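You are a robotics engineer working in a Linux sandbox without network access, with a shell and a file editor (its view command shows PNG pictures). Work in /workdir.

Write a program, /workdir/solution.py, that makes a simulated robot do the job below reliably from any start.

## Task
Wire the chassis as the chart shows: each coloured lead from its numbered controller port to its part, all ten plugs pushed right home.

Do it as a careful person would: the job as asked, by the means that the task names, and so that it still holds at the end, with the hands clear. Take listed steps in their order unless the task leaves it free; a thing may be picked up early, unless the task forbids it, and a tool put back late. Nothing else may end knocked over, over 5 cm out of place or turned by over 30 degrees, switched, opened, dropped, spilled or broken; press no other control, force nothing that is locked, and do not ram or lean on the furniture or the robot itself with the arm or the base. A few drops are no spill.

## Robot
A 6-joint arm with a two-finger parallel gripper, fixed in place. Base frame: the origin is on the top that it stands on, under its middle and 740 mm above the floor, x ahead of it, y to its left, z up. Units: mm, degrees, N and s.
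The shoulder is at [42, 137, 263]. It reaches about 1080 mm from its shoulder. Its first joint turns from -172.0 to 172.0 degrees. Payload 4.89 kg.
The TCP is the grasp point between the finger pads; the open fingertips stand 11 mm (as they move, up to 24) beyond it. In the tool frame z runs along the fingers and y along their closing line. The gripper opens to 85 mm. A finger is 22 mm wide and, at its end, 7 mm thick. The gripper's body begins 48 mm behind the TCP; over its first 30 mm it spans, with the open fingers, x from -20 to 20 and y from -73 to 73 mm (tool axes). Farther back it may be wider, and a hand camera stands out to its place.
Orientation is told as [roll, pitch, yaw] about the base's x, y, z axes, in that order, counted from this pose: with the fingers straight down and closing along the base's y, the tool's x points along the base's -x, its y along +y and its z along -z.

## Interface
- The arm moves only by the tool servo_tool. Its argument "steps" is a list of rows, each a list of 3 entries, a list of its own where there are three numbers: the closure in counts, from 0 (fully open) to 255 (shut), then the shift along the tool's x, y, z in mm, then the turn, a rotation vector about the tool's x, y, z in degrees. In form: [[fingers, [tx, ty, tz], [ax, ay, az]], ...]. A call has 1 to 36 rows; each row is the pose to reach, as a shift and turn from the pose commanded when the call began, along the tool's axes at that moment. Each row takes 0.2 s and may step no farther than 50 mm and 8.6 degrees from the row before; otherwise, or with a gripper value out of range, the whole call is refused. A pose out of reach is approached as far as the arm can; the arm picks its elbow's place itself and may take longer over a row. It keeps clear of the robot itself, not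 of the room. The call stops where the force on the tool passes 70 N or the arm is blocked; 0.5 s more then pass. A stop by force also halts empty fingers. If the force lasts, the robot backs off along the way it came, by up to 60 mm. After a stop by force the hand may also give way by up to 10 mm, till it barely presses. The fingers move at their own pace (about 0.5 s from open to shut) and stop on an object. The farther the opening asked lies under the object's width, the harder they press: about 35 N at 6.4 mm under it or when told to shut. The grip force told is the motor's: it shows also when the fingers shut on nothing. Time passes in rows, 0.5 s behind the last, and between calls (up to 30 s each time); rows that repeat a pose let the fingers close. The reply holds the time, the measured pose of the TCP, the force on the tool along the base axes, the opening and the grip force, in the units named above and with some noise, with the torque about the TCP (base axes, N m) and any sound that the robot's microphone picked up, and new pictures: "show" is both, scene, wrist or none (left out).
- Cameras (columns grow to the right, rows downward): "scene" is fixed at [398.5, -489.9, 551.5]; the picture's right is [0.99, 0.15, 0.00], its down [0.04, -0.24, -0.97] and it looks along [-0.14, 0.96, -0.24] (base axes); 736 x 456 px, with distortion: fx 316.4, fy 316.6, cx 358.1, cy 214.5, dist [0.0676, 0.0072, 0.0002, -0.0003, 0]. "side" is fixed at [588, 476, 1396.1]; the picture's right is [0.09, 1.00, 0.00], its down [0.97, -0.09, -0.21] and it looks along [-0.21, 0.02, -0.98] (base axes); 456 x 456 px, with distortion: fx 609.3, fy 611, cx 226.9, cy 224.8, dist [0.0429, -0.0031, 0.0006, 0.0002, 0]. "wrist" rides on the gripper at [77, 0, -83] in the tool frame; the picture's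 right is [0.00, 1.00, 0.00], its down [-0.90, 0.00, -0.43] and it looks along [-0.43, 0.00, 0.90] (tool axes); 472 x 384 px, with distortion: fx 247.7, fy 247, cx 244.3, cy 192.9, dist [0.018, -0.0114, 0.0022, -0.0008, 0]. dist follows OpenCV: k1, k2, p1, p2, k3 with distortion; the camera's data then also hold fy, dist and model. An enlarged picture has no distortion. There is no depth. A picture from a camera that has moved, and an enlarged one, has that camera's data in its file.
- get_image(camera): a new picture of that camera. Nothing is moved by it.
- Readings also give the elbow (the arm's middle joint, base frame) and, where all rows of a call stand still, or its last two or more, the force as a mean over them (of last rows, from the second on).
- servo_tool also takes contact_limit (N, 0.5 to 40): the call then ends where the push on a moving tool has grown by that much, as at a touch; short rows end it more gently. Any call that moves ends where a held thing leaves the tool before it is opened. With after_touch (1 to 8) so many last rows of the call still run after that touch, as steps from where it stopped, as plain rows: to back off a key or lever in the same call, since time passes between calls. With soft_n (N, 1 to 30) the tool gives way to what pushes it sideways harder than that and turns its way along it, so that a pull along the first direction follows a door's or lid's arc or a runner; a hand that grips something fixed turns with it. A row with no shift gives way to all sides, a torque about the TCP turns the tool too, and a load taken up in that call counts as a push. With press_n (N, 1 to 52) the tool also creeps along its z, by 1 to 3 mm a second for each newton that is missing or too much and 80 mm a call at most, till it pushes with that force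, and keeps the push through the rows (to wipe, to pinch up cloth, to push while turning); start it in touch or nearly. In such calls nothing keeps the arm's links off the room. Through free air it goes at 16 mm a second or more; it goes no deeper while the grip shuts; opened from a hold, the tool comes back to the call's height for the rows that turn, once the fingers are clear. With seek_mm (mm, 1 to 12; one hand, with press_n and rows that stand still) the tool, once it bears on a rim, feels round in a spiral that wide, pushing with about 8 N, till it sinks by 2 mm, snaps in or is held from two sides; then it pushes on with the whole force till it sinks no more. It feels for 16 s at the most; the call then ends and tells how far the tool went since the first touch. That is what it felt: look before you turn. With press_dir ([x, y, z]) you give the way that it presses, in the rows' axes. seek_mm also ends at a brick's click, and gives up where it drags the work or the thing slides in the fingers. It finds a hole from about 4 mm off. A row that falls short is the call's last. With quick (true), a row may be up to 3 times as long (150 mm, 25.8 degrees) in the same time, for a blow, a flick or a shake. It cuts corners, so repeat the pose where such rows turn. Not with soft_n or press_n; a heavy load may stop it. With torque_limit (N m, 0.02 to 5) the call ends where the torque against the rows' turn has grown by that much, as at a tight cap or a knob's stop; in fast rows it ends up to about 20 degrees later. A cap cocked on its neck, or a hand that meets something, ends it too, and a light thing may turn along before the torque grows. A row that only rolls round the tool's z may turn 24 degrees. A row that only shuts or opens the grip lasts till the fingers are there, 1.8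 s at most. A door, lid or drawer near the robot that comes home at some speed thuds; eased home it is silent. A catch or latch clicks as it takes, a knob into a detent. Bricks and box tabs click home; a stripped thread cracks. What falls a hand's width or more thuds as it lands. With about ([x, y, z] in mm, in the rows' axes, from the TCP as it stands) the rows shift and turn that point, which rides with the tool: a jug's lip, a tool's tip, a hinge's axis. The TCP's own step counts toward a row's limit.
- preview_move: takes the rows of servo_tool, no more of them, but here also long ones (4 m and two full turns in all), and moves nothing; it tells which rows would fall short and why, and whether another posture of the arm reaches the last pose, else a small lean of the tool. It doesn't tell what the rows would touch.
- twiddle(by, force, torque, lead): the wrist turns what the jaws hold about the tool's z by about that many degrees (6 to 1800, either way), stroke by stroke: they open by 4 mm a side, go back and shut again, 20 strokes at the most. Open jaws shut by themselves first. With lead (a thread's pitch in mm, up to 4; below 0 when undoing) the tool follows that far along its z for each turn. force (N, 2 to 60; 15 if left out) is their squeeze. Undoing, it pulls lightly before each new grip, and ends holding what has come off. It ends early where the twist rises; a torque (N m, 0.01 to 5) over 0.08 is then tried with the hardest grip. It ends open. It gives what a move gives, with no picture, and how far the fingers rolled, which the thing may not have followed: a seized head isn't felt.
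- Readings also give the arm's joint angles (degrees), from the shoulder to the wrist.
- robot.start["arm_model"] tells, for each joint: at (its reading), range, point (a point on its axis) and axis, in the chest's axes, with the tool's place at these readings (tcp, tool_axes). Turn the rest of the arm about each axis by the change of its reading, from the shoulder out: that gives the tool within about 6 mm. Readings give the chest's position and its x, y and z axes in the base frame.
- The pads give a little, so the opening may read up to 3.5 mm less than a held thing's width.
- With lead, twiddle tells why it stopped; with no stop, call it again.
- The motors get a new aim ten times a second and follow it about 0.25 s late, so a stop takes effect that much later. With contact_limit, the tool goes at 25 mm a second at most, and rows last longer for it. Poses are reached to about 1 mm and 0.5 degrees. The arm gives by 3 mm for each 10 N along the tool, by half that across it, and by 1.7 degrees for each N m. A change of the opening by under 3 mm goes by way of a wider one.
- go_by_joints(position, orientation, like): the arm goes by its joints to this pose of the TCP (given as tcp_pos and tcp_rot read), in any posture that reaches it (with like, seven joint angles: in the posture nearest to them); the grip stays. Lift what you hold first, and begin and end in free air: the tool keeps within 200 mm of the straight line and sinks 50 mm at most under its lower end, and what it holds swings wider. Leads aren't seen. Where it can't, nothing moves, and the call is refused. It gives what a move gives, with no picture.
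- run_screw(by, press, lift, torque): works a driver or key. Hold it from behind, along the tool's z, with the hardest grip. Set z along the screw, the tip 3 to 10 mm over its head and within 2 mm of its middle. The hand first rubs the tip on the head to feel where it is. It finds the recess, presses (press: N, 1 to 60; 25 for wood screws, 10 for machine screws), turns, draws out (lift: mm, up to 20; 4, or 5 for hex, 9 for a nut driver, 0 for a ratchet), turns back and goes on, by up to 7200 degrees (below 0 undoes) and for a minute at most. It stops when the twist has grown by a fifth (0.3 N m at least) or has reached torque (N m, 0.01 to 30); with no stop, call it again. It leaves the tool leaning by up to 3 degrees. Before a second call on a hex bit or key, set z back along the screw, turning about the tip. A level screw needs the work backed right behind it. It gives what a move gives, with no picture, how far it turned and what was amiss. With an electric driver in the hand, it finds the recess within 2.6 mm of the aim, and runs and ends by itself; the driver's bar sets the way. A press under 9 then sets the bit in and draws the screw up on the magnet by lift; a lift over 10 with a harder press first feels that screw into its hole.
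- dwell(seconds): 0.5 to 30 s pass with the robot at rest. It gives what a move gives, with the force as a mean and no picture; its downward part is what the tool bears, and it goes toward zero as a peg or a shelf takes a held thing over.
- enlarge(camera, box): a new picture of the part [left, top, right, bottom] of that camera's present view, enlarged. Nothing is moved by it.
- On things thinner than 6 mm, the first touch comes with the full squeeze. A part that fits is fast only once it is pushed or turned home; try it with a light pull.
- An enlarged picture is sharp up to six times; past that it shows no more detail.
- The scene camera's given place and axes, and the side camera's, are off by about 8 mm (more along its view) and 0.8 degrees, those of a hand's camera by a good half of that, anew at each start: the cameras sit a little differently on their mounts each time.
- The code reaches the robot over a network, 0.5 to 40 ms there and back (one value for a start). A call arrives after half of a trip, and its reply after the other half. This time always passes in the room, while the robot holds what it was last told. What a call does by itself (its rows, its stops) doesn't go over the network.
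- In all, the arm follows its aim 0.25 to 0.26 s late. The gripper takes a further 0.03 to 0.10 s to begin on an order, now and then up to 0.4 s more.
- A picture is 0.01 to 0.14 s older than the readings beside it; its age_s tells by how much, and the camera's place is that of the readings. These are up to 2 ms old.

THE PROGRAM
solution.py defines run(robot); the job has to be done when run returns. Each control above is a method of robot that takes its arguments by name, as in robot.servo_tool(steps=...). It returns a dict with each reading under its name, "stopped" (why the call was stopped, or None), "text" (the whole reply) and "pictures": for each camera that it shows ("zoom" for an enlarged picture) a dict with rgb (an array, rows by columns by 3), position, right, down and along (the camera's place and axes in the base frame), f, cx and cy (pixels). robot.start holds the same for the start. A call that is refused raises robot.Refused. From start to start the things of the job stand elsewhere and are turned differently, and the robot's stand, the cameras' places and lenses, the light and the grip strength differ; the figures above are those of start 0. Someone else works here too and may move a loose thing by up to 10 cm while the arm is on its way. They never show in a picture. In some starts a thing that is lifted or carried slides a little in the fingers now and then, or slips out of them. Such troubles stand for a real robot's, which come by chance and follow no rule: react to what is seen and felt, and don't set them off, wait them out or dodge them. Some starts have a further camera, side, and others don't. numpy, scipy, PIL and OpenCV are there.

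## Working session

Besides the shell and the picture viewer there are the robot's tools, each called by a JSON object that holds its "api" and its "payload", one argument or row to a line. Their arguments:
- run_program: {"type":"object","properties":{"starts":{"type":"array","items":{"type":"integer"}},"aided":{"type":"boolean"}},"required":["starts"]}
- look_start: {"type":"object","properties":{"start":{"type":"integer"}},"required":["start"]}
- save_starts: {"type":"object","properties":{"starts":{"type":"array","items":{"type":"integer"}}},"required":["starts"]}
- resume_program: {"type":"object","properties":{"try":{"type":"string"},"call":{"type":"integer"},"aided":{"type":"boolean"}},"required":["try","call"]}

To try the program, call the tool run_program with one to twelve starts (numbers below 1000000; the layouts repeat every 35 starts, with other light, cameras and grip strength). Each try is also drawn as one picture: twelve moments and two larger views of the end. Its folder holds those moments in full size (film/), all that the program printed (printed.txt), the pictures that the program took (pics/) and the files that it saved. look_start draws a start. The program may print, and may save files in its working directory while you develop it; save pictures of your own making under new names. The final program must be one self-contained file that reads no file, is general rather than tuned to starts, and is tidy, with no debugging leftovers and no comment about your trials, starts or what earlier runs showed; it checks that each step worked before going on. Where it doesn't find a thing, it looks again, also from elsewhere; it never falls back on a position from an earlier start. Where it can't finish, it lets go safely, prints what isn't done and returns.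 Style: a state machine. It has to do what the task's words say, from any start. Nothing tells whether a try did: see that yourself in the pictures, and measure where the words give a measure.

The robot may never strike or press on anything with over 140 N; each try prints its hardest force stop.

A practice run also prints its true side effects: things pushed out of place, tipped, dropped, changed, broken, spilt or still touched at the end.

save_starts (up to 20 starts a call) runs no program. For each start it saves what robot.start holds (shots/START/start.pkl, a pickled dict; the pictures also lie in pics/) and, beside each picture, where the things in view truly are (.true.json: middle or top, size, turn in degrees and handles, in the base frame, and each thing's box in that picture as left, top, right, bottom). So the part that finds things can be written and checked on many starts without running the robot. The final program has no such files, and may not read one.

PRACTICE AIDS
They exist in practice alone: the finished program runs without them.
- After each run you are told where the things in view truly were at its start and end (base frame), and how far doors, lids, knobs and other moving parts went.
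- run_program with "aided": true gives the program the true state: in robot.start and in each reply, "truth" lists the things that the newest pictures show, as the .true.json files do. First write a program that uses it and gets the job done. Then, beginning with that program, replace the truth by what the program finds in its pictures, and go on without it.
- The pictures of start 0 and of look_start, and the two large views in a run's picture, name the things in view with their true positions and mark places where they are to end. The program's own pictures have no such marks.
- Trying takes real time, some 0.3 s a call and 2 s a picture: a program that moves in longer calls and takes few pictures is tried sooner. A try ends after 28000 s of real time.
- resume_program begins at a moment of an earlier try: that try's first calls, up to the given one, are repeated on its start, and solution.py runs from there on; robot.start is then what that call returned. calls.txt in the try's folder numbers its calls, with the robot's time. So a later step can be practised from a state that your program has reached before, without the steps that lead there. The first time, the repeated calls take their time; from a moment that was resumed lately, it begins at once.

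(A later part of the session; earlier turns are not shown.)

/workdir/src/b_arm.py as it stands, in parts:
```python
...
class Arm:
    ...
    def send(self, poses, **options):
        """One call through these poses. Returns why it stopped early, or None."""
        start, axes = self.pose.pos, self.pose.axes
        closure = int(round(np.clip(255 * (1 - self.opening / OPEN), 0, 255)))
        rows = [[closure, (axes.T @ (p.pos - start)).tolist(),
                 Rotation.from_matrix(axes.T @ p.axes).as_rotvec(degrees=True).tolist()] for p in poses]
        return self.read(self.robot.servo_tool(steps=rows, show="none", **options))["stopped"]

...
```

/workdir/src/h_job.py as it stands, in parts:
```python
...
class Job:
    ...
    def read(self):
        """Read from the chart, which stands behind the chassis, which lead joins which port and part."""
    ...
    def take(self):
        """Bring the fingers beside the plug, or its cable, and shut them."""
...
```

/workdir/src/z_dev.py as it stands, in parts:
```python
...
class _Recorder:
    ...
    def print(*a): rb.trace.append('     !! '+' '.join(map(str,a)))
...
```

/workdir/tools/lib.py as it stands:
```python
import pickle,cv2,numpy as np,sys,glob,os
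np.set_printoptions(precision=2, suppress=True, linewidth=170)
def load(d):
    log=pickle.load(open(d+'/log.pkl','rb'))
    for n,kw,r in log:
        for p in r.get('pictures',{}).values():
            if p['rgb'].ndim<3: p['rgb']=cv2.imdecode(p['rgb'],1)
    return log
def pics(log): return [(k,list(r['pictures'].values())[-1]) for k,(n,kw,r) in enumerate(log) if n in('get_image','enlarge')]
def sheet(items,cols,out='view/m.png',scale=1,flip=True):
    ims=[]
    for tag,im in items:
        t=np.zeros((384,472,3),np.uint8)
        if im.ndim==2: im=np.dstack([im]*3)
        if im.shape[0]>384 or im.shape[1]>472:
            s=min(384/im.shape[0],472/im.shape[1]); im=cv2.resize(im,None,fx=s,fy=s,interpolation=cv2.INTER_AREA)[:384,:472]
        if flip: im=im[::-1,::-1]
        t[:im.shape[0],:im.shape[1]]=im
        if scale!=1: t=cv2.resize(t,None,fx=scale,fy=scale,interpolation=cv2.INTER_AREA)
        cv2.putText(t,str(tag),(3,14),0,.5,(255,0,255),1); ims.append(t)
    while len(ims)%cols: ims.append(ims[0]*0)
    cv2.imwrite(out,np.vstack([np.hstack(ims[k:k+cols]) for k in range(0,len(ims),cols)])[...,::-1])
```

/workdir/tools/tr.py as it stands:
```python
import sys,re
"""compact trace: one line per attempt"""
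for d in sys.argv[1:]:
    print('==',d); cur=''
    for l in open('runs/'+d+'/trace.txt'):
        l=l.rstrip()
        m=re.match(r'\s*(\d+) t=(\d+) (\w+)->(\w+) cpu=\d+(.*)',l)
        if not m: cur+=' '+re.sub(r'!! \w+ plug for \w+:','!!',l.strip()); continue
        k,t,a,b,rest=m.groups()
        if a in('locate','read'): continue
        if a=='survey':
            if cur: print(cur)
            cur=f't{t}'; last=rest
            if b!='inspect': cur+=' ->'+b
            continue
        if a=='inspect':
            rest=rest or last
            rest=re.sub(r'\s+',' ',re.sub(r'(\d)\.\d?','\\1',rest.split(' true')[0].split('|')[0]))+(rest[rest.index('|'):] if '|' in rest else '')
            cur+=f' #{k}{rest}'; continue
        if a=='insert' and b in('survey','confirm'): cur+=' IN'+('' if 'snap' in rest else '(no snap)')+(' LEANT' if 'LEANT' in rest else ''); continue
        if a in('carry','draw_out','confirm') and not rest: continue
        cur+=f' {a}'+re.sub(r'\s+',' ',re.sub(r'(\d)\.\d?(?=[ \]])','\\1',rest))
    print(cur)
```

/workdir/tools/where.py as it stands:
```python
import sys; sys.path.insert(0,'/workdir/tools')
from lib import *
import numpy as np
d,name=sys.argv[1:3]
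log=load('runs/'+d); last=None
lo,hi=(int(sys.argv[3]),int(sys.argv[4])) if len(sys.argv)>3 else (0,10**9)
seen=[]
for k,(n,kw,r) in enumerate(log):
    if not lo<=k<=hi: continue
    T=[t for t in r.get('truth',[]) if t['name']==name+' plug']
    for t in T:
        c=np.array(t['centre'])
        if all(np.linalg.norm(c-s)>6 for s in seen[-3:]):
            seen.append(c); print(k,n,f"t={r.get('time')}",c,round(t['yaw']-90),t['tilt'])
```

{"api": "run_program", "payload": {
  "starts": [21,23,24,25,26,27,29,31,33,34,46,50],
  "aided": true
}}

```text
start 21: the program ran to its end; ended at 880 s after 447 calls; force stops 0; side effects: none; picture: runs/023_start21/film.png
truly, at the start (base frame, mm): yellow lead middle [404.0, 714.0, 3.0]; yellow plug middle [331.0, 658.0, 7.0], turned 105.0 degrees; yellow plug middle [313.0, 726.0, 7.0], turned 105.0 degrees; black lead middle [438.0, 424.0, 3.0]; black plug middle [328.0, 387.0, 7.0], turned 80.0 degrees; black plug middle [347.0, 496.0, 7.0], turned 80.0 degrees; red lead middle [359.0, 548.0, 3.0]; red plug middle [247.0, 466.0, 7.0], turned 91.0 degrees; red plug middle [244.0, 626.0, 7.0], turned 91.0 degrees; white lead middle [400.0, 172.0, 3.0]; white plug middle [306.0, 164.0, 7.0], turned 73.0 degrees; white plug middle [326.0, 231.0, 7.0], turned 73.0 degrees; blue lead middle [374.0, 874.0, 3.0]; blue plug middle [284.0, 821.0, 7.0], turned 98.0 degrees; blue plug middle [273.0, 900.0, 7.0], turned 98.0 degrees
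truly, at the end (base frame, mm): yellow lead middle [308.0, 379.0, 30.0]; yellow plug middle [227.0, 338.0, 48.0], turned 90.0 degrees; yellow plug middle [227.0, 426.0, 49.0], turned 90.0 degrees; black lead middle [319.0, 359.0, 32.0]; black plug middle [229.0, 256.0, 48.0], turned 91.0 degrees; black plug middle [229.0, 462.0, 49.0], turned 90.0 degrees; red lead middle [316.0, 640.0, 22.0]; red plug middle [228.0, 499.0, 49.0], turned 92.0 degrees; red plug middle [228.0, 790.0, 48.0], turned 87.0 degrees; white lead middle [310.0, 587.0, 33.0]; white plug middle [227.0, 534.0, 49.0], turned 90.0 degrees; white plug middle [226.0, 641.0, 48.0], turned 90.0 degrees; blue lead middle [318.0, 641.0, 34.0]; blue plug middle [226.0, 570.0, 48.0], turned 91.0 degrees; blue plug middle [226.0, 711.0, 49.0], turned 90.0 degrees
3 setbacks; ['     !! All ten plugs are home.'] 1841 s

start 23: the program ran to its end; ended at 803 s after 410 calls; force stops 0; side effects: none; picture: runs/023_start23/film.png
truly, at the start (base frame, mm): yellow lead middle [408.0, 700.0, 3.0]; yellow plug middle [323.0, 665.0, 7.0], turned 90.0 degrees; yellow plug middle [322.0, 735.0, 7.0], turned 90.0 degrees; black lead middle [411.0, 417.0, 4.0]; black plug middle [311.0, 359.0, 7.0], turned 90.0 degrees; black plug middle [307.0, 470.0, 7.0], turned 92.0 degrees; red lead middle [377.0, 529.0, 3.0]; red plug middle [280.0, 431.0, 7.0], turned 98.0 degrees; red plug middle [251.0, 589.0, 7.0], turned 100.0 degrees; white lead middle [398.0, 179.0, 3.0]; white plug middle [319.0, 128.0, 7.0], turned 101.0 degrees; white plug middle [305.0, 197.0, 7.0], turned 101.0 degrees; blue lead middle [388.0, 804.0, 3.0]; blue plug middle [288.0, 776.0, 7.0], turned 83.0 degrees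; blue plug middle [297.0, 855.0, 7.0], turned 83.0 degrees
truly, at the end (base frame, mm): yellow lead middle [309.0, 383.0, 34.0]; yellow plug middle [227.0, 339.0, 48.0], turned 92.0 degrees; yellow plug middle [227.0, 426.0, 49.0], turned 89.0 degrees; black lead middle [318.0, 359.0, 30.0]; black plug middle [228.0, 256.0, 48.0], turned 90.0 degrees; black plug middle [228.0, 462.0, 49.0], turned 90.0 degrees; red lead middle [315.0, 641.0, 22.0]; red plug middle [228.0, 498.0, 48.0], turned 91.0 degrees; red plug middle [228.0, 791.0, 49.0], turned 89.0 degrees; white lead middle [311.0, 588.0, 37.0]; white plug middle [227.0, 534.0, 49.0], turned 90.0 degrees; white plug middle [226.0, 641.0, 48.0], turned 90.0 degrees; blue lead middle [318.0, 640.0, 38.0]; blue plug middle [226.0, 570.0, 49.0], turned 90.0 degrees; blue plug middle [226.0, 711.0, 49.0], turned 90.0 degrees
1 setbacks; ['     !! All ten plugs are home.'] 1694 s

start 24: the program ran to its end; ended at 688 s after 351 calls; force stops 0; side effects: none; picture: runs/023_start24/film.png
truly, at the start (base frame, mm): yellow lead middle [380.0, 713.0, 3.0]; yellow plug middle [304.0, 661.0, 7.0], turned 102.0 degrees; yellow plug middle [290.0, 730.0, 7.0], turned 102.0 degrees; black lead middle [406.0, 333.0, 3.0]; black plug middle [300.0, 287.0, 7.0], turned 85.0 degrees; black plug middle [309.0, 396.0, 7.0], turned 85.0 degrees; red lead middle [427.0, 520.0, 3.0]; red plug middle [317.0, 435.0, 7.0], turned 92.0 degrees; red plug middle [310.0, 595.0, 7.0], turned 92.0 degrees; white lead middle [353.0, 175.0, 3.0]; white plug middle [267.0, 135.0, 7.0], turned 93.0 degrees; white plug middle [263.0, 205.0, 7.0], turned 93.0 degrees; blue lead middle [376.0, 840.0, 3.0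]; blue plug middle [274.0, 819.0, 7.0], turned 79.0 degrees; blue plug middle [289.0, 898.0, 7.0], turned 79.0 degrees
truly, at the end (base frame, mm): yellow lead middle [310.0, 382.0, 35.0]; yellow plug middle [228.0, 338.0, 49.0], turned 90.0 degrees; yellow plug middle [228.0, 426.0, 49.0], turned 90.0 degrees; black lead middle [319.0, 359.0, 31.0]; black plug middle [229.0, 256.0, 48.0], turned 91.0 degrees; black plug middle [230.0, 462.0, 49.0], turned 90.0 degrees; red lead middle [317.0, 644.0, 24.0]; red plug middle [230.0, 498.0, 48.0], turned 90.0 degrees; red plug middle [229.0, 791.0, 48.0], turned 89.0 degrees; white lead middle [312.0, 587.0, 37.0]; white plug middle [228.0, 534.0, 49.0], turned 90.0 degrees; white plug middle [228.0, 641.0, 48.0], turned 89.0 degrees; blue lead middle [319.0, 641.0, 38.0]; blue plug middle [228.0, 570.0, 49.0], turned 90.0 degrees; blue plug middle [228.0, 711.0, 49.0], turned 90.0 degrees
0 setbacks; ['     !! All ten plugs are home.'] 1384 s

start 25: the program ran to its end; ended at 680 s after 344 calls; force stops 0; side effects: none; picture: runs/023_start25/film.png
truly, at the start (base frame, mm): yellow lead middle [373.0, 732.0, 3.0]; yellow plug middle [316.0, 659.0, 7.0], turned 120.0 degrees; yellow plug middle [282.0, 720.0, 7.0], turned 120.0 degrees; black lead middle [399.0, 349.0, 3.0]; black plug middle [292.0, 296.0, 7.0], turned 94.0 degrees; black plug middle [300.0, 405.0, 7.0], turned 88.0 degrees; red lead middle [378.0, 489.0, 3.0]; red plug middle [246.0, 445.0, 7.0], turned 75.0 degrees; red plug middle [292.0, 598.0, 7.0], turned 73.0 degrees; white lead middle [438.0, 173.0, 3.0]; white plug middle [343.0, 178.0, 7.0], turned 66.0 degrees; white plug middle [372.0, 241.0,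 7.0], turned 66.0 degrees; blue lead middle [452.0, 829.0, 3.0]; blue plug middle [356.0, 790.0, 7.0], turned 90.0 degrees; blue plug middle [356.0, 870.0, 7.0], turned 90.0 degrees; wiring chart middle [-49.0, 527.0, 133.0], turned 90.0 degrees
truly, at the end (base frame, mm): yellow lead middle [310.0, 383.0, 35.0]; yellow plug middle [228.0, 338.0, 48.0], turned 91.0 degrees; yellow plug middle [228.0, 426.0, 49.0], turned 90.0 degrees; black lead middle [320.0, 359.0, 31.0]; black plug middle [230.0, 256.0, 49.0], turned 91.0 degrees; black plug middle [230.0, 462.0, 49.0], turned 89.0 degrees; red lead middle [317.0, 643.0, 23.0]; red plug middle [230.0, 498.0, 48.0], turned 90.0 degrees; red plug middle [229.0, 791.0, 49.0], turned 89.0 degrees; white lead middle [311.0, 586.0, 32.0]; white plug middle [227.0, 534.0, 48.0], turned 89.0 degrees; white plug middle [228.0, 641.0, 49.0], turned 89.0 degrees; blue lead middle [319.0, 640.0, 35.0]; blue plug middle [228.0, 570.0, 48.0], turned 90.0 degrees; blue plug middle [228.0, 711.0, 49.0], turned 90.0 degrees
0 setbacks; ['     !! All ten plugs are home.'] 1404 s

start 26: the program ran to its end; ended at 745 s after 393 calls; force stops 0; side effects: none; picture: runs/023_start26/film.png
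truly, at the start (base frame, mm): yellow lead middle [369.0, 606.0, 3.0]; yellow plug middle [287.0, 563.0, 7.0], turned 96.0 degrees; yellow plug middle [281.0, 633.0, 7.0], turned 96.0 degrees; black lead middle [349.0, 333.0, 3.0]; black plug middle [245.0, 281.0, 7.0], turned 88.0 degrees; black plug middle [248.0, 391.0, 7.0], turned 89.0 degrees; red lead middle [430.0, 454.0, 4.0]; red plug middle [323.0, 366.0, 7.0], turned 95.0 degrees; red plug middle [311.0, 525.0, 7.0], turned 94.0 degrees; white lead middle [436.0, 243.0, 3.0]; white plug middle [342.0, 234.0, 7.0], turned 73.0 degrees; white plug middle [362.0, 301.0, 7.0], turned 73.0 degrees; blue lead middle [353.0, 723.0, 3.0]; blue plug middle [251.0, 706.0, 7.0], turned 77.0 degrees; blue plug middle [269.0, 784.0, 7.0], turned 77.0 degrees; wiring chart middle [-41.0, 467.0, 133.0], turned 83.0 degrees
truly, at the end (base frame, mm): yellow lead middle [310.0, 383.0, 34.0]; yellow plug middle [228.0, 338.0, 48.0], turned 91.0 degrees; yellow plug middle [228.0, 426.0, 49.0], turned 90.0 degrees; black lead middle [319.0, 358.0, 31.0]; black plug middle [230.0, 256.0, 49.0], turned 90.0 degrees; black plug middle [229.0, 462.0, 48.0], turned 89.0 degrees; red lead middle [317.0, 642.0, 22.0]; red plug middle [230.0, 498.0, 48.0], turned 90.0 degrees; red plug middle [229.0, 790.0, 48.0], turned 88.0 degrees; white lead middle [312.0, 588.0, 36.0]; white plug middle [228.0, 534.0, 49.0], turned 90.0 degrees; white plug middle [228.0, 641.0, 49.0], turned 90.0 degrees; blue lead middle [318.0, 641.0, 31.0]; blue plug middle [228.0, 571.0, 48.0], turned 93.0 degrees; blue plug middle [228.0, 711.0, 49.0], turned 89.0 degrees
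1 setbacks; ['     !! All ten plugs are home.'] 1516 s

start 27: the program ran to its end; ended at 723 s after 381 calls; force stops 0; side effects: none; picture: runs/023_start27/film.png
truly, at the start (base frame, mm): yellow lead middle [395.0, 665.0, 3.0]; yellow plug middle [309.0, 634.0, 7.0], turned 88.0 degrees; yellow plug middle [312.0, 704.0, 7.0], turned 88.0 degrees; black lead middle [396.0, 362.0, 3.0]; black plug middle [316.0, 278.0, 7.0], turned 108.0 degrees; black plug middle [282.0, 383.0, 7.0], turned 107.0 degrees; red lead middle [417.0, 498.0, 3.0]; red plug middle [292.0, 434.0, 7.0], turned 85.0 degrees; red plug middle [316.0, 592.0, 7.0], turned 81.0 degrees; white lead middle [366.0, 112.0, 3.0]; white plug middle [273.0, 133.0, 7.0], turned 56.0 degrees; white plug middle [313.0, 191.0, 7.0], turned 56.0 degrees; blue lead middle [369.0, 769.0, 3.0]; blue plug middle [266.0, 780.0, 7.0], turned 61.0 degrees; blue plug middle [304.0, 850.0, 7.0], turned 61.0 degrees
truly, at the end (base frame, mm): yellow lead middle [309.0, 382.0, 35.0]; yellow plug middle [227.0, 338.0, 49.0], turned 91.0 degrees; yellow plug middle [227.0, 426.0, 49.0], turned 90.0 degrees; black lead middle [318.0, 359.0, 31.0]; black plug middle [229.0, 256.0, 49.0], turned 90.0 degrees; black plug middle [228.0, 462.0, 49.0], turned 90.0 degrees; red lead middle [315.0, 642.0, 23.0]; red plug middle [228.0, 498.0, 49.0], turned 90.0 degrees; red plug middle [228.0, 791.0, 49.0], turned 89.0 degrees; white lead middle [312.0, 587.0, 40.0]; white plug middle [227.0, 534.0, 49.0], turned 90.0 degrees; white plug middle [226.0, 641.0, 49.0], turned 90.0 degrees; blue lead middle [317.0, 641.0, 33.0]; blue plug middle [227.0, 570.0, 48.0], turned 90.0 degrees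; blue plug middle [226.0, 711.0, 49.0], turned 90.0 degrees
0 setbacks; ['     !! All ten plugs are home.'] 1505 s

start 29: the program ran to its end; ended at 725 s after 375 calls; force stops 0; side effects: none; picture: runs/023_start29/film.png
truly, at the start (base frame, mm): yellow lead middle [363.0, 654.0, 3.0]; yellow plug middle [271.0, 650.0, 7.0], turned 70.0 degrees; yellow plug middle [295.0, 716.0, 7.0], turned 70.0 degrees; black lead middle [383.0, 416.0, 3.0]; black plug middle [282.0, 359.0, 7.0], turned 91.0 degrees; black plug middle [280.0, 469.0, 7.0], turned 91.0 degrees; red lead middle [432.0, 534.0, 4.0]; red plug middle [342.0, 429.0, 7.0], turned 104.0 degrees; red plug middle [302.0, 584.0, 7.0], turned 104.0 degrees; white lead middle [393.0, 129.0, 3.0]; white plug middle [300.0, 142.0, 7.0], turned 61.0 degrees; white plug middle [334.0, 203.0, 7.0], turned 61.0 degrees; blue lead middle [501.0, 801.0, 2.0]; blue plug middle [414.0, 744.0, 7.0], turned 101.0 degrees; blue plug middle [399.0, 823.0, 7.0], turned 101.0 degrees; wiring chart middle [-33.0, 478.0, 133.0], turned 88.0 degrees
truly, at the end (base frame, mm): yellow lead middle [295.0, 417.0, 42.0]; yellow plug middle [228.0, 339.0, 48.0], turned 92.0 degrees; yellow plug middle [228.0, 427.0, 48.0], turned 92.0 degrees; black lead middle [317.0, 359.0, 24.0]; black plug middle [229.0, 256.0, 48.0], turned 91.0 degrees; black plug middle [230.0, 462.0, 48.0], turned 90.0 degrees; red lead middle [294.0, 613.0, 36.0]; red plug middle [229.0, 498.0, 48.0], turned 89.0 degrees; red plug middle [230.0, 790.0, 49.0], turned 87.0 degrees; white lead middle [312.0, 586.0, 36.0]; white plug middle [228.0, 534.0, 48.0], turned 89.0 degrees; white plug middle [228.0, 641.0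, 48.0], turned 89.0 degrees; blue lead middle [319.0, 640.0, 37.0]; blue plug middle [228.0, 570.0, 49.0], turned 91.0 degrees; blue plug middle [228.0, 711.0, 49.0], turned 90.0 degrees
1 setbacks; ['     !! All ten plugs are home.'] 1565 s

start 31: the program ran to its end; ended at 761 s after 368 calls; force stops 0; side effects: none; picture: runs/023_start31/film.png
truly, at the start (base frame, mm): yellow lead middle [388.0, 687.0, 3.0]; yellow plug middle [301.0, 655.0, 7.0], turned 88.0 degrees; yellow plug middle [304.0, 725.0, 7.0], turned 88.0 degrees; black lead middle [439.0, 432.0, 5.0]; black plug middle [345.0, 372.0, 7.0], turned 94.0 degrees; black plug middle [329.0, 471.0, 7.0], turned 96.0 degrees; red lead middle [380.0, 427.0, 3.0]; red plug middle [269.0, 343.0, 7.0], turned 94.0 degrees; red plug middle [263.0, 502.0, 7.0], turned 91.0 degrees; white lead middle [420.0, 172.0, 3.0]; white plug middle [326.0, 181.0, 7.0], turned 63.0 degrees; white plug middle [359.0, 244.0, 7.0], turned 63.0 degrees; blue lead middle [472.0, 769.0, 3.0]; blue plug middle [368.0, 767.0, 7.0], turned 68.0 degrees; blue plug middle [397.0, 842.0, 7.0], turned 68.0 degrees; wiring chart middle [-77.0, 563.0, 133.0], turned 92.0 degrees
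truly, at the end (base frame, mm): yellow lead middle [310.0, 383.0, 34.0]; yellow plug middle [228.0, 338.0, 48.0], turned 92.0 degrees; yellow plug middle [228.0, 426.0, 49.0], turned 89.0 degrees; black lead middle [319.0, 358.0, 30.0]; black plug middle [230.0, 256.0, 49.0], turned 90.0 degrees; black plug middle [229.0, 462.0, 48.0], turned 90.0 degrees; red lead middle [316.0, 643.0, 23.0]; red plug middle [230.0, 498.0, 48.0], turned 90.0 degrees; red plug middle [229.0, 791.0, 49.0], turned 90.0 degrees; white lead middle [311.0, 587.0, 32.0]; white plug middle [228.0, 533.0, 49.0], turned 89.0 degrees; white plug middle [227.0, 641.0, 48.0], turned 90.0 degrees; blue lead middle [318.0, 640.0, 32.0]; blue plug middle [228.0, 570.0, 49.0], turned 90.0 degrees; blue plug middle [227.0, 711.0, 48.0], turned 90.0 degrees
0 setbacks; ['     !! All ten plugs are home.'] 1609 s

start 33: the program ran to its end; ended at 715 s after 360 calls; force stops 0; side effects: none; picture: runs/023_start33/film.png
truly, at the start (base frame, mm): yellow lead middle [373.0, 657.0, 3.0]; yellow plug middle [284.0, 635.0, 7.0], turned 81.0 degrees; yellow plug middle [294.0, 704.0, 7.0], turned 81.0 degrees; black lead middle [442.0, 323.0, 3.0]; black plug middle [338.0, 273.0, 7.0], turned 87.0 degrees; black plug middle [343.0, 383.0, 7.0], turned 87.0 degrees; red lead middle [396.0, 493.0, 3.0]; red plug middle [276.0, 424.0, 7.0], turned 85.0 degrees; red plug middle [291.0, 584.0, 7.0], turned 85.0 degrees; white lead middle [418.0, 195.0, 3.0]; white plug middle [330.0, 162.0, 7.0], turned 89.0 degrees; white plug middle [331.0, 232.0, 7.0], turned 89.0 degrees; blue lead middle [450.0, 783.0, 3.0]; blue plug middle [350.0, 753.0, 7.0], turned 84.0 degrees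; blue plug middle [358.0, 832.0, 7.0], turned 84.0 degrees
truly, at the end (base frame, mm): yellow lead middle [309.0, 384.0, 34.0]; yellow plug middle [227.0, 338.0, 48.0], turned 91.0 degrees; yellow plug middle [227.0, 426.0, 49.0], turned 91.0 degrees; black lead middle [318.0, 359.0, 31.0]; black plug middle [229.0, 256.0, 49.0], turned 91.0 degrees; black plug middle [229.0, 462.0, 49.0], turned 90.0 degrees; red lead middle [315.0, 641.0, 23.0]; red plug middle [228.0, 497.0, 48.0], turned 88.0 degrees; red plug middle [228.0, 791.0, 49.0], turned 89.0 degrees; white lead middle [309.0, 587.0, 32.0]; white plug middle [227.0, 534.0, 49.0], turned 89.0 degrees; white plug middle [226.0, 641.0, 48.0], turned 90.0 degrees; blue lead middle [318.0, 640.0, 35.0]; blue plug middle [226.0, 570.0, 48.0], turned 90.0 degrees; blue plug middle [226.0, 711.0, 49.0], turned 90.0 degrees
0 setbacks; ['     !! All ten plugs are home.'] 1503 s

start 34: the program ran to its end; ended at 692 s after 347 calls; force stops 0; side effects: none; picture: runs/023_start34/film.png
truly, at the start (base frame, mm): yellow lead middle [356.0, 699.0, 3.0]; yellow plug middle [285.0, 640.0, 7.0], turned 108.0 degrees; yellow plug middle [264.0, 707.0, 7.0], turned 108.0 degrees; black lead middle [443.0, 366.0, 3.0]; black plug middle [352.0, 295.0, 7.0], turned 100.0 degrees; black plug middle [334.0, 403.0, 7.0], turned 100.0 degrees; red lead middle [415.0, 514.0, 3.0]; red plug middle [298.0, 438.0, 7.0], turned 88.0 degrees; red plug middle [304.0, 598.0, 7.0], turned 88.0 degrees; white lead middle [431.0, 160.0, 3.0]; white plug middle [337.0, 170.0, 7.0], turned 62.0 degrees; white plug middle [369.0, 232.0, 7.0], turned 62.0 degrees; blue lead middle [465.0, 817.0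, 3.0]; blue plug middle [374.0, 766.0, 7.0], turned 97.0 degrees; blue plug middle [365.0, 846.0, 7.0], turned 97.0 degrees; wiring chart middle [-52.0, 626.0, 133.0], turned 92.0 degrees
truly, at the end (base frame, mm): yellow lead middle [310.0, 383.0, 34.0]; yellow plug middle [228.0, 338.0, 49.0], turned 90.0 degrees; yellow plug middle [228.0, 426.0, 49.0], turned 90.0 degrees; black lead middle [319.0, 358.0, 30.0]; black plug middle [230.0, 256.0, 49.0], turned 90.0 degrees; black plug middle [230.0, 462.0, 49.0], turned 90.0 degrees; red lead middle [318.0, 644.0, 27.0]; red plug middle [229.0, 498.0, 48.0], turned 91.0 degrees; red plug middle [229.0, 791.0, 49.0], turned 89.0 degrees; white lead middle [311.0, 587.0, 32.0]; white plug middle [228.0, 534.0, 49.0], turned 90.0 degrees; white plug middle [228.0, 641.0, 48.0], turned 90.0 degrees; blue lead middle [319.0, 640.0, 35.0]; blue plug middle [228.0, 570.0, 48.0], turned 90.0 degrees; blue plug middle [227.0, 711.0, 49.0], turned 90.0 degrees
0 setbacks; ['     !! All ten plugs are home.'] 1412 s

start 46: the program ran to its end; ended at 691 s after 347 calls; force stops 0; side effects: none; picture: runs/023_start46/film.png
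truly, at the start (base frame, mm): yellow lead middle [364.0, 704.0, 3.0]; yellow plug middle [299.0, 639.0, 7.0], turned 113.0 degrees; yellow plug middle [272.0, 704.0, 7.0], turned 113.0 degrees; black lead middle [358.0, 293.0, 3.0]; black plug middle [250.0, 249.0, 7.0], turned 84.0 degrees; black plug middle [262.0, 359.0, 7.0], turned 84.0 degrees; red lead middle [428.0, 450.0, 3.0]; red plug middle [293.0, 417.0, 7.0], turned 68.0 degrees; red plug middle [352.0, 566.0, 7.0], turned 69.0 degrees; white lead middle [352.0, 106.0, 3.0]; white plug middle [258.0, 116.0, 7.0], turned 63.0 degrees; white plug middle [290.0, 178.0, 7.0], turned 63.0 degrees; blue lead middle [449.0, 849.0, 3.0]; blue plug middle [367.0, 785.0, 7.0], turned 105.0 degrees; blue plug middle [346.0, 862.0, 7.0], turned 105.0 degrees
truly, at the end (base frame, mm): yellow lead middle [310.0, 383.0, 35.0]; yellow plug middle [228.0, 338.0, 48.0], turned 91.0 degrees; yellow plug middle [228.0, 426.0, 49.0], turned 90.0 degrees; black lead middle [319.0, 359.0, 31.0]; black plug middle [229.0, 256.0, 48.0], turned 90.0 degrees; black plug middle [230.0, 462.0, 49.0], turned 89.0 degrees; red lead middle [317.0, 642.0, 24.0]; red plug middle [229.0, 498.0, 48.0], turned 90.0 degrees; red plug middle [229.0, 790.0, 49.0], turned 89.0 degrees; white lead middle [312.0, 587.0, 35.0]; white plug middle [227.0, 534.0, 48.0], turned 89.0 degrees; white plug middle [227.0, 641.0, 48.0], turned 90.0 degrees; blue lead middle [319.0, 640.0, 35.0]; blue plug middle [227.0, 570.0, 48.0], turned 90.0 degrees; blue plug middle [228.0, 711.0, 49.0], turned 89.0 degrees
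0 setbacks; ['     !! All ten plugs are home.'] 1395 s

start 50: the program ran to its end; ended at 2011 s after 1156 calls; force stops 0; side effects: none; picture: runs/023_start50/film.png
truly, at the start (base frame, mm): yellow lead middle [363.0, 633.0, 6.0]; yellow plug middle [274.0, 651.0, 7.0], turned 56.0 degrees; yellow plug middle [311.0, 710.0, 7.0], turned 57.0 degrees; black lead middle [424.0, 414.0, 3.0]; black plug middle [312.0, 386.0, 7.0], turned 76.0 degrees; black plug middle [339.0, 493.0, 7.0], turned 76.0 degrees; red lead middle [399.0, 513.0, 5.0]; red plug middle [290.0, 426.0, 7.0], turned 93.0 degrees; red plug middle [282.0, 581.0, 8.0], turned 98.0 degrees; white lead middle [349.0, 280.0, 3.0]; white plug middle [261.0, 246.0, 7.0], turned 89.0 degrees; white plug middle [262.0, 316.0, 7.0], turned 90.0 degrees; blue lead middle [382.0, 859.0, 3.0]; blue plug middle [301.0, 793.0, 7.0], turned 107.0 degrees; blue plug middle [278.0, 870.0, 7.0], turned 107.0 degrees; wiring chart middle [-35.0, 555.0, 133.0], turned 84.0 degrees
truly, at the end (base frame, mm): yellow lead middle [321.0, 503.0, 20.0]; yellow plug middle [227.0, 426.0, 48.0], turned 89.0 degrees; yellow plug middle [288.0, 624.0, 10.0], turned 34.0 degrees; black lead middle [317.0, 359.0, 25.0]; black plug middle [230.0, 256.0, 49.0], turned 91.0 degrees; black plug middle [230.0, 462.0, 48.0], turned 90.0 degrees; red lead middle [286.0, 638.0, 35.0]; red plug middle [229.0, 498.0, 48.0], turned -89.0 degrees; red plug middle [230.0, 790.0, 48.0], turned -93.0 degrees; white lead middle [313.0, 590.0, 46.0]; white plug middle [228.0, 534.0, 49.0], turned 90.0 degrees; white plug middle [228.0, 641.0, 48.0], turned 90.0 degrees; blue lead middle [303.0, 645.0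, 22.0]; blue plug middle [228.0, 570.0, 49.0], turned 90.0 degrees; blue plug middle [227.0, 711.0, 49.0], turned 90.0 degrees
23 setbacks; ['     !! Not done: the plugs of SWITCH'] 4421 s
```

```bash
cd /workdir; cp -r src src_023; grep -l LEANT runs/023*/trace.txt; tools/t 023_start21 023_start23 023_start26 023_start29 023_start31 023_start27 023_start33 | cut -c1-200; python tools/tr.py 023_start50 | sed 's/flip=0 //;s/roll=0 //;s/open=[0-9]* //;s/ g[A-Z0-9]*=-\?[01]\.[0-9]//g' | cut -c1-215
```

```text
023_start21: FAN SWITCH 
  t175 #85 3 red [247 465 7] y1 p3 r-0| take w=13.8 IN(no snap) g3=2.6
  t231 #114 POWER red [243 626 6] y0 p0 r1| take w=14.3 IN gPOWER=2.0
  t301 #150 1 yellow [321 555 7] y-80 p-2 r-1| (25, 4.8, -12, 0) !! the fingers met something take w=26 [160 7: F [321 553 41]]
  t347 #177 1 yellow [319 554 6] y-81 p-1 r0| (15, 4.8, -24, 0) take w=17.7 !! it did not go home insert [196 13: F [232 426 72]] [197 3: it sank and bears again, or is held from two si [230 425 72]] 
  1 2 SENSOR 4 5 DISPLAY 
  t801 ->check g3=3.0 check !! it is not right home reseat take w=13.9 IN
  t852 ->check gPOWER=2.2 check finish !! All ten plugs are home.
023_start23: FAN 3 2 SWITCH 
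  t295 #149 1 yellow [421 536 17] y-97 p-28 r-48| take w=22.1 tip_over
  POWER 1 SENSOR 4 5 DISPLAY 
  t715 ->check check !! it is not right home reseat take w=14.1 IN(no snap)
  t780 ->check check finish !! All ten plugs are home.
023_start26: 2 3 SWITCH 5 DISPLAY POWER 1 SENSOR 
  t550 #276 FAN black [246 282 7] y18 p1 r2| take w=14.1 IN(no snap) gFAN=3.8
  4 
  t665 ->check gFAN=3.6 check !! it is not right home reseat take w=14.0 IN
  t722 ->check check finish !! All ten plugs are home.
023_start29: FAN SWITCH 1 
  t234 #117 3 red [341 426 7 ] y11 p1 r-0| (25, 1.8, 36, 0) esc=38 !! the fingers shut to 3.3 mm take w=19.9
  2 3 POWER SENSOR 4 5 DISPLAY 
  t698 ->check check finish !! All ten plugs are home.
023_start31: 2 3 FAN SWITCH 
  t294 #142 1 yellow [418 532 15] y-97 p-23 r-51| take w=21.8 tip_over
  POWER 1 SENSOR 4 5 DISPLAY 
  t733 ->check check finish !! All ten plugs are home.
023_start27: FAN 3 2 SWITCH 1 5 
  t409 #213 POWER red [315 591 6] y-4 p0 r-0| (-8, 1.8, 0, 14) free=0 esc=38 take w=14.1
  POWER DISPLAY SENSOR 4 
  t695 ->check check finish !! All ten plugs are home.
023_start33: FAN 3 2 SWITCH POWER 1 SENSOR 4 5 DISPLAY 
  t688 ->check check finish !! All ten plugs are home.
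== 023_start50
t31 #23 SWITCH yellow [275 649 6] y-33 p0 r1| (15, 1.8, 0, 0) free=1 esc=0 take w=17.0 IN
t112 #55 5 blue [303 793 7] y17 p1 r0| (15, 1.8, 0, 0) free=1 esc=0 take w=17.0 IN
t182 #86 DISPLAY blue [328 780 7] y-69 p-0 r-1| (15, 1.8, 0, 0) free=1 esc=0 take w=17.3 IN
t241 #114 POWER red [340 541 9] y-62 p-8 r-15| (15, 1.8, 0, 0) free=1 esc=0 take w=14.1 IN
t344 #163 1 yellow [325 599 23 ] y-100 p-19 r95| (8, 4.8, 36, 0) free=1 esc=38 !! the fingers shut to 8.5 mm take w=20 [179 pop [325 603 106]]
t399 #194 1 yellow [343 630 12] y-101 p-14 r97| (-8, 4.8, -36, 0) free=0 esc=38 take w=13.8 !! it caught on something draw_out [209 2: F [345 638 37]]
t452 #225 1 yellow [336 619 16] y-98 p-18 r106| (15, 4.8, 24, 0) free=1 esc=38 !! the fingers shut to 4.4 mm take w=19 [239 thud [336 619 38]]
t503 #254 2 black [305 577 6] y-24 p0 r0| (25, 1.8, 50, 0) free=1 esc=38 !! the fingers met something take w=26 [264 8: F [370 548 41]]
t547 #279 2 black [305 577 7] y-25 p2 r1| (25, 1.8, 36, 0) free=1 esc=38 !! the fingers met something take w=25 [289 7: F [356 554 40]]
t591 #304 2 black [305 577 7] y-23 p2 r-2| (15, 4.8, 24, 0) free=1 esc=38 take w=14.4 IN
t653 #337 3 red [376 529 7] y125 p-0 r96| flip=1 (8, 1.8, 0, 0) free=0 esc=38 take w=14.0 !! it caught on something draw_out [350 2: F [374 532 29]]
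t694 #360 3 red [374 529 6] y122 p0 r-0| flip=1 (15, 1.8, 0, 0) free=0 esc=38 take w=13 [370 3: F [370 536 29]]
t733 #382 3 red [342 531 7] y102 p-1 r5| flip=1 (15, 1.8, -12, 0) free=1 esc=12 take w=14.0 IN
t796 #416 SENSOR white [263 316 6] y-0 p-0 r0| (15, 1.8, 0, 0) free=1 esc=0 take w=16.4 IN
t861 #447 4 white [362 428 12] y83 p-4 r-44| flip=1 (15, 1.8, 0, 0) free=1 esc=0 take w=17.4 IN
t924 #478 FAN black [308 388 6] y29 p0 r-1| (8, 1.8, 0, 0) free=1 esc=0 take w=13.8 IN
t989 #509 1 yellow [284 420 9] y-13 p-12 r-2| (15, 1.8, 0, 0) free=1 esc=0 take w=16.9 IN
t1033 ->check gSWITCH=None check
t1081 #570 SWITCH yellow [294 606 12] y-35 p-22 r3| (35, 1.8, 50, 0) free=1 esc=72 !! the fingers shut to 2.8 mm take w=20.1
t1115 #593 SWITCH yellow [279 612 9] y-30 p-8 r-4| roll=-13 (8, 1.8, -24, 0) free=0 esc=54 !! the fingers met something take w=33 [601 7: F [265 632 48]]
t1143 #610 SWITCH yellow [279 611 8] y-32 p-6 r-4| ('by cable',) free=0 esc=75 take w=2.5 !! it caught on something draw_out [622 5: F [347 573 27]]
t1182 #632 SWITCH yellow [293 611 8] y-37 p-6 r-1| (8, 4.8, 50, 0) free=1 esc=72 !! the fingers shut to 6.7 mm take w=20.0
t1217 #655 SWITCH yellow [274 610 8] y-27 p-6 r-3| (25, 4.8, 36, 0) free=1 esc=54 !! the fingers shut to 5.5 mm take w=19.8
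t1252 #677 SWITCH yellow [255 612 9] y-26 p-10 r-1| roll=-13 (25, 1.8, 50, 0) free=1 esc=72 !! the fingers met something take w=32 [688 5: F [290 601 32]]
t1287 #699 SWITCH yellow [276 618 8] y-37 p-8 r-1| ('by cable',) free=0 esc=75 take w=2.4 !! it caught on something draw_out [712 5: F [348 575 30]]
t1321 #722 SWITCH yellow [289 619 8 ] y-41 p-5 r0| (8, 1.8, 50, 0) free=0 esc=38 !! the fingers met something take w=29 [734 5: F [308 602 26]]
t1357 #743 SWITCH yellow [285 622 8] y-43 p-4 r-3| (25, 4.8, 50, 0) free=1 esc=54 !! the fingers shut to 5.1 mm take w=20.0
t1395 #766 SWITCH yellow [269 621 10 ] y-39 p-4 r-20| (35, 4.8, 50, 0) free=1 esc=72 !! the fingers shut to 4.5 mm take w=19.7
t1430 #789 SWITCH yellow [284 622 10] y-41 p-3 r-27| ('by cable',) free=0 esc=75 take w=3.4 !! it caught on something draw_out [802 5: F [352 573 28]] [805 7: F [339 578 82]] [808 3: F [333 576 85]]
t1470 #815 SWITCH yellow [300 622 9] y-49 p-7 r-10| (15, 1.8, 50, 0) free=1 esc=72 take w=12 [828 3: F [307 613 28]] !! it caught on something draw_out [831 8: F [354 587 32]]
t1518 #843 SWITCH yellow [307 620 9] y-55 p-6 r-9| (25, 4.8, 22, 22) free=0 esc=72 !! the fingers met something take w=31 [857 2: F [314 609 40]]
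t1549 ->check gSWITCH=None g4=None check !! it is not right home reseat take w=16.8 IN(no snap)
t1647 #919 4 white [428 496 10] y103 p2 r-47| flip=1 (8, 1.8, 0, 0) free=1 esc=0 take w=17.0 IN
t1698 ->check gSWITCH=None check !! it is not right home reseat take w=13.9 IN(no snap)
t1766 ->check gSWITCH=None check !! it is not right home reseat take w=17.1 IN(no snap)
t1834 ->check gSWITCH=None check !! it is not right home reseat take w=17.1 IN(no snap)
t1900 ->check gSWITCH=None check
t1936 ->check gSWITCH=None check
t1972 ->check gSWITCH=None check finish !! Not done: the plugs of SWITCH
```

View /workdir/runs/023_start50/film.png

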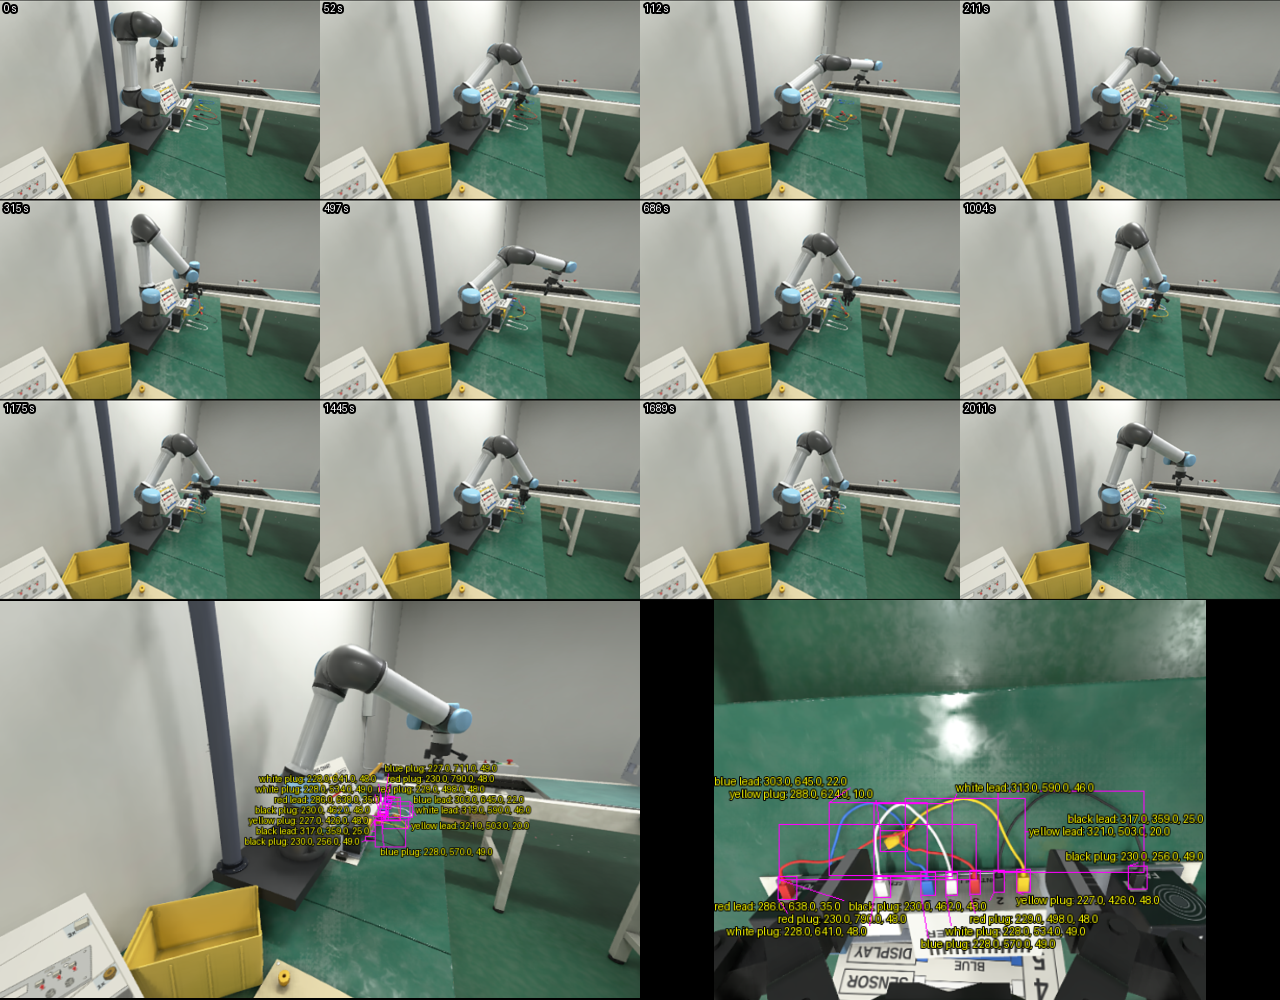

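```bash
cd /workdir && for c in yellow red black; do echo $c; python tools/where.py 023_start50 $c 0 190 | grep -v ' 4[6-9]\.\]' | cut -c1-60 | sed 's/servo_tool//' | head -12; done; python - <<'E'
import pickle,glob,collections,re
C=collections.Counter()
for d in sorted(glob.glob('/workdir/runs/01[67]*')+glob.glob('/workdir/runs/023*')):
    L=open(d+'/trace.txt').read().split('\n'); prev=''
    for i,l in enumerate(L):
        if 'insert->confirm' in l:
            res='reseat' in L[i-2]; C[('reseat' if res else 'first','snap' in l)]+=1
            if not res and 'snap' not in l: print(d[-11:],l[:200],L[i+1].strip())
print(C)
log=pickle.load(open('/workdir/runs/023_start50/log.pkl','rb'))
print({k:v for k,v in log[179][2].items() if k not in('truth','text','pictures')})
E
```

```text
yellow
0 start t=0.0 [274. 651.   7.] -34 90
0 start t=0.0 [311. 710.   7.] -33 90
36  t=74.5 [321. 468. 234.] 0 89
36  t=74.5 [443. 547.  23.] -177 38
37  t=85.1 [430. 513.   8.] -105 87
41  t=88.8 [426. 507.   7.] -108 88
42  t=93.1 [420. 499.   8.] -109 87
127  t=281.1 [329. 600.  23.] -160 72
175  t=369.8 [328. 616.  31.] -90 91
177  t=372.6 [331. 624.  31.] -121 85
179  t=377.8 [243. 354.  12.] 25 95
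179  t=377.8 [343. 632.  12.] -169 76
red
0 start t=0.0 [290. 426.   7.] 3 90
0 start t=0.0 [282. 581.   8.] 8 87
36  t=74.5 [310. 414.   8.] -128 90
36  t=74.5 [327. 535.   9.] -225 82
37  t=85.1 [334. 538.  10.] -234 81
42  t=93.1 [340. 541.  10.] -244 83
43  t=94.9 [308. 414.   7.] -124 90
127  t=281.1 [338. 501.   9.] -69 80
131  t=289.2 [337. 504.  10.] -68 79
175  t=369.8 [327. 527.  11.] -88 81
179  t=377.8 [328. 538.   9.] -86 80
black
0 start t=0.0 [312. 386.   7.] -14 90
0 start t=0.0 [339. 493.   7.] -14 90
127  t=281.1 [311. 531.   7.] -17 90
175  t=369.8 [308. 553.   7.] -21 90
176  t=371.1 [311. 386.   7.] -6 90
179  t=377.8 [310. 572.   7.] -28 90
023_start21  100 t=219 insert->confirm cpu=0 [100 6: F  [242.4 498.3  70.7]] [101 3: it sank and bears again, or is held from two si  [233.9 498.   74.6]] [102 7: F  [233.7 498.   74.8]] [103 5: F  [233.7 498.    g3=2.6
023_start26  293 t=593 insert->confirm cpu=0 [293 7: F  [241.3 256.1  68.8]] [294 3: it sank and bears again, or is held from two si  [238.1 256.1  69.7]] [295 7: F  [237.8 256.1  70. ]] [296 1: F  [238.  256.2   gFAN=3.8
Counter({('first', True): 298, ('reseat', False): 13, ('first', False): 2, ('reseat', True): 2})
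{'stopped': None, 'time': 377.8, 'tcp_pos': [325.8, 603.8, 106.6], 'tcp_rot': [0.0, 11.0, 80.0], 'force': [-1.0, -0.1, -0.2], 'torque': [-0.01, 0.0, -0.04], 'grip_width': 20.0, 'grasp_force': 0.0, 'joint angles': [56.2, 40.1, 0.0, 85.3, 115.2, 94.5, -23.5], 'elbow': [205.6, 229.1, 587.3], "joints allow a turn about the tool's z of": [190.0, -150.0], 'chest position': [0.0, -0.0, 263.2], 'chest axes': [[1.0, 0.0, 0.0], [0.0, 1.0, 0.0], [0.0, 0.0, 1.0]], 'heard': 'pop'}
```

```bash
cd /workdir && cat > tools/entries.py <<'E'
import glob,collections,re,sys
C=collections.defaultdict(collections.Counter)
for d in [d for a in sys.argv[1:] for d in sorted(glob.glob('/workdir/runs/'+a))]:
    L=[l for l in open(d+'/trace.txt') if ' t=' in l[:9]]
    for i,l in enumerate(L[:-2]):
        m=re.search(r"inspect->take.*\| flip=\d roll=\S+ \((.*?)\) open=\d+ free=(\d)",l)
        if not m: continue
        a=m[1].split(', '); key=m[1] if len(a)<4 else (int(a[2]),abs(int(a[3])))
        res='ok' if 'take->draw_out' in L[i+1] else 'miss'
        if res=='ok' and 'draw_out->survey' in L[i+2] and ' F ' in L[i+2]: res='caught'
        C[key][res]+=1
for k in sorted(C,key=str): print(k,dict(C[k]))
E
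python tools/entries.py '01[4-7]*' '023*'; cat tools/order.py | head -20
```

```text
'by cable', {'caught': 4, 'ok': 3}
(-12, 0) {'ok': 6, 'miss': 8}
(-24, 0) {'ok': 4, 'miss': 2}
(-36, 0) {'ok': 1, 'caught': 1}
(0, 0) {'ok': 307, 'miss': 7, 'caught': 1}
(0, 14) {'ok': 6}
(0, 28) {'ok': 4, 'miss': 1}
(12, 0) {'ok': 7}
(22, 22) {'ok': 1, 'miss': 2}
(24, 0) {'miss': 1, 'ok': 1}
(36, 0) {'ok': 3, 'miss': 5}
(50, 0) {'miss': 10, 'ok': 3, 'caught': 1}
exec(open('/workdir/tools/insp.py').read().split("if __name__")[0])
import json
ch=Chassis(np.array([214.5,498,48.]),0.)
W={'yellow':('SWITCH',1),'black':('FAN',2),'red':(3,'POWER'),'white':(4,'SENSOR'),'blue':(5,'DISPLAY')}
for d in sorted(glob.glob('/workdir/shots/*'),key=lambda d:int(d.split('/')[-1])):
    Pl={}
    for f in glob.glob(d+'/pics/*.true.json'):
        J=json.load(open(f)); J=J if isinstance(J,list) else J.get('things',J)
        for t in J:
            if t['name'].endswith('plug'): Pl[(t['name'],tuple(t['centre']))]=t
    L=sorted(true_plugs(list(Pl.values())),key=lambda p:p[1][1]); line=d.split('/')[-1].ljust(3)
    for LINK in map(float,sys.argv[1:]):
        loose={W[c][sum(q[0]==c for q in L[:i])]:Plug(c,pt,phi) for i,(c,pt,phi,_) in enumerate(L)}; filled=set(); out=[]
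        while loose:
            s=next_socket(WIR,PAR,loose,frozenset(filled),ch,Counter()); p=loose.pop(s); tag=str(s)[:3]
            pl=ch.local(p.centre)[:2]
            for o in filled-{PAR[s]}:
                h=overhang(o,np.array([38,SOCKETS[PAR[o]][0]]) if PAR[o] in filled or trails(loose[PAR[o]],ch,o) else ch.local(loose[PAR[o]].centre)[:2]+[24,0],LEADS[WIR[o]][1]); h=h[h[:,0]<(150 if PAR[o] in loose else 999)]; o_,a_=(h-pl).T
                if np.linalg.norm(h-pl,axis=1).min()<25: tag+='*'
                elif np.max(ramp(np.abs(a_),35,15)*ramp(o_,-35,-10))>.5 and (SOCKETS[o][0]>SOCKETS[s][0])==(SOCKETS[PAR[o]][0]>SOCKETS[s][0]): tag+='@'
```

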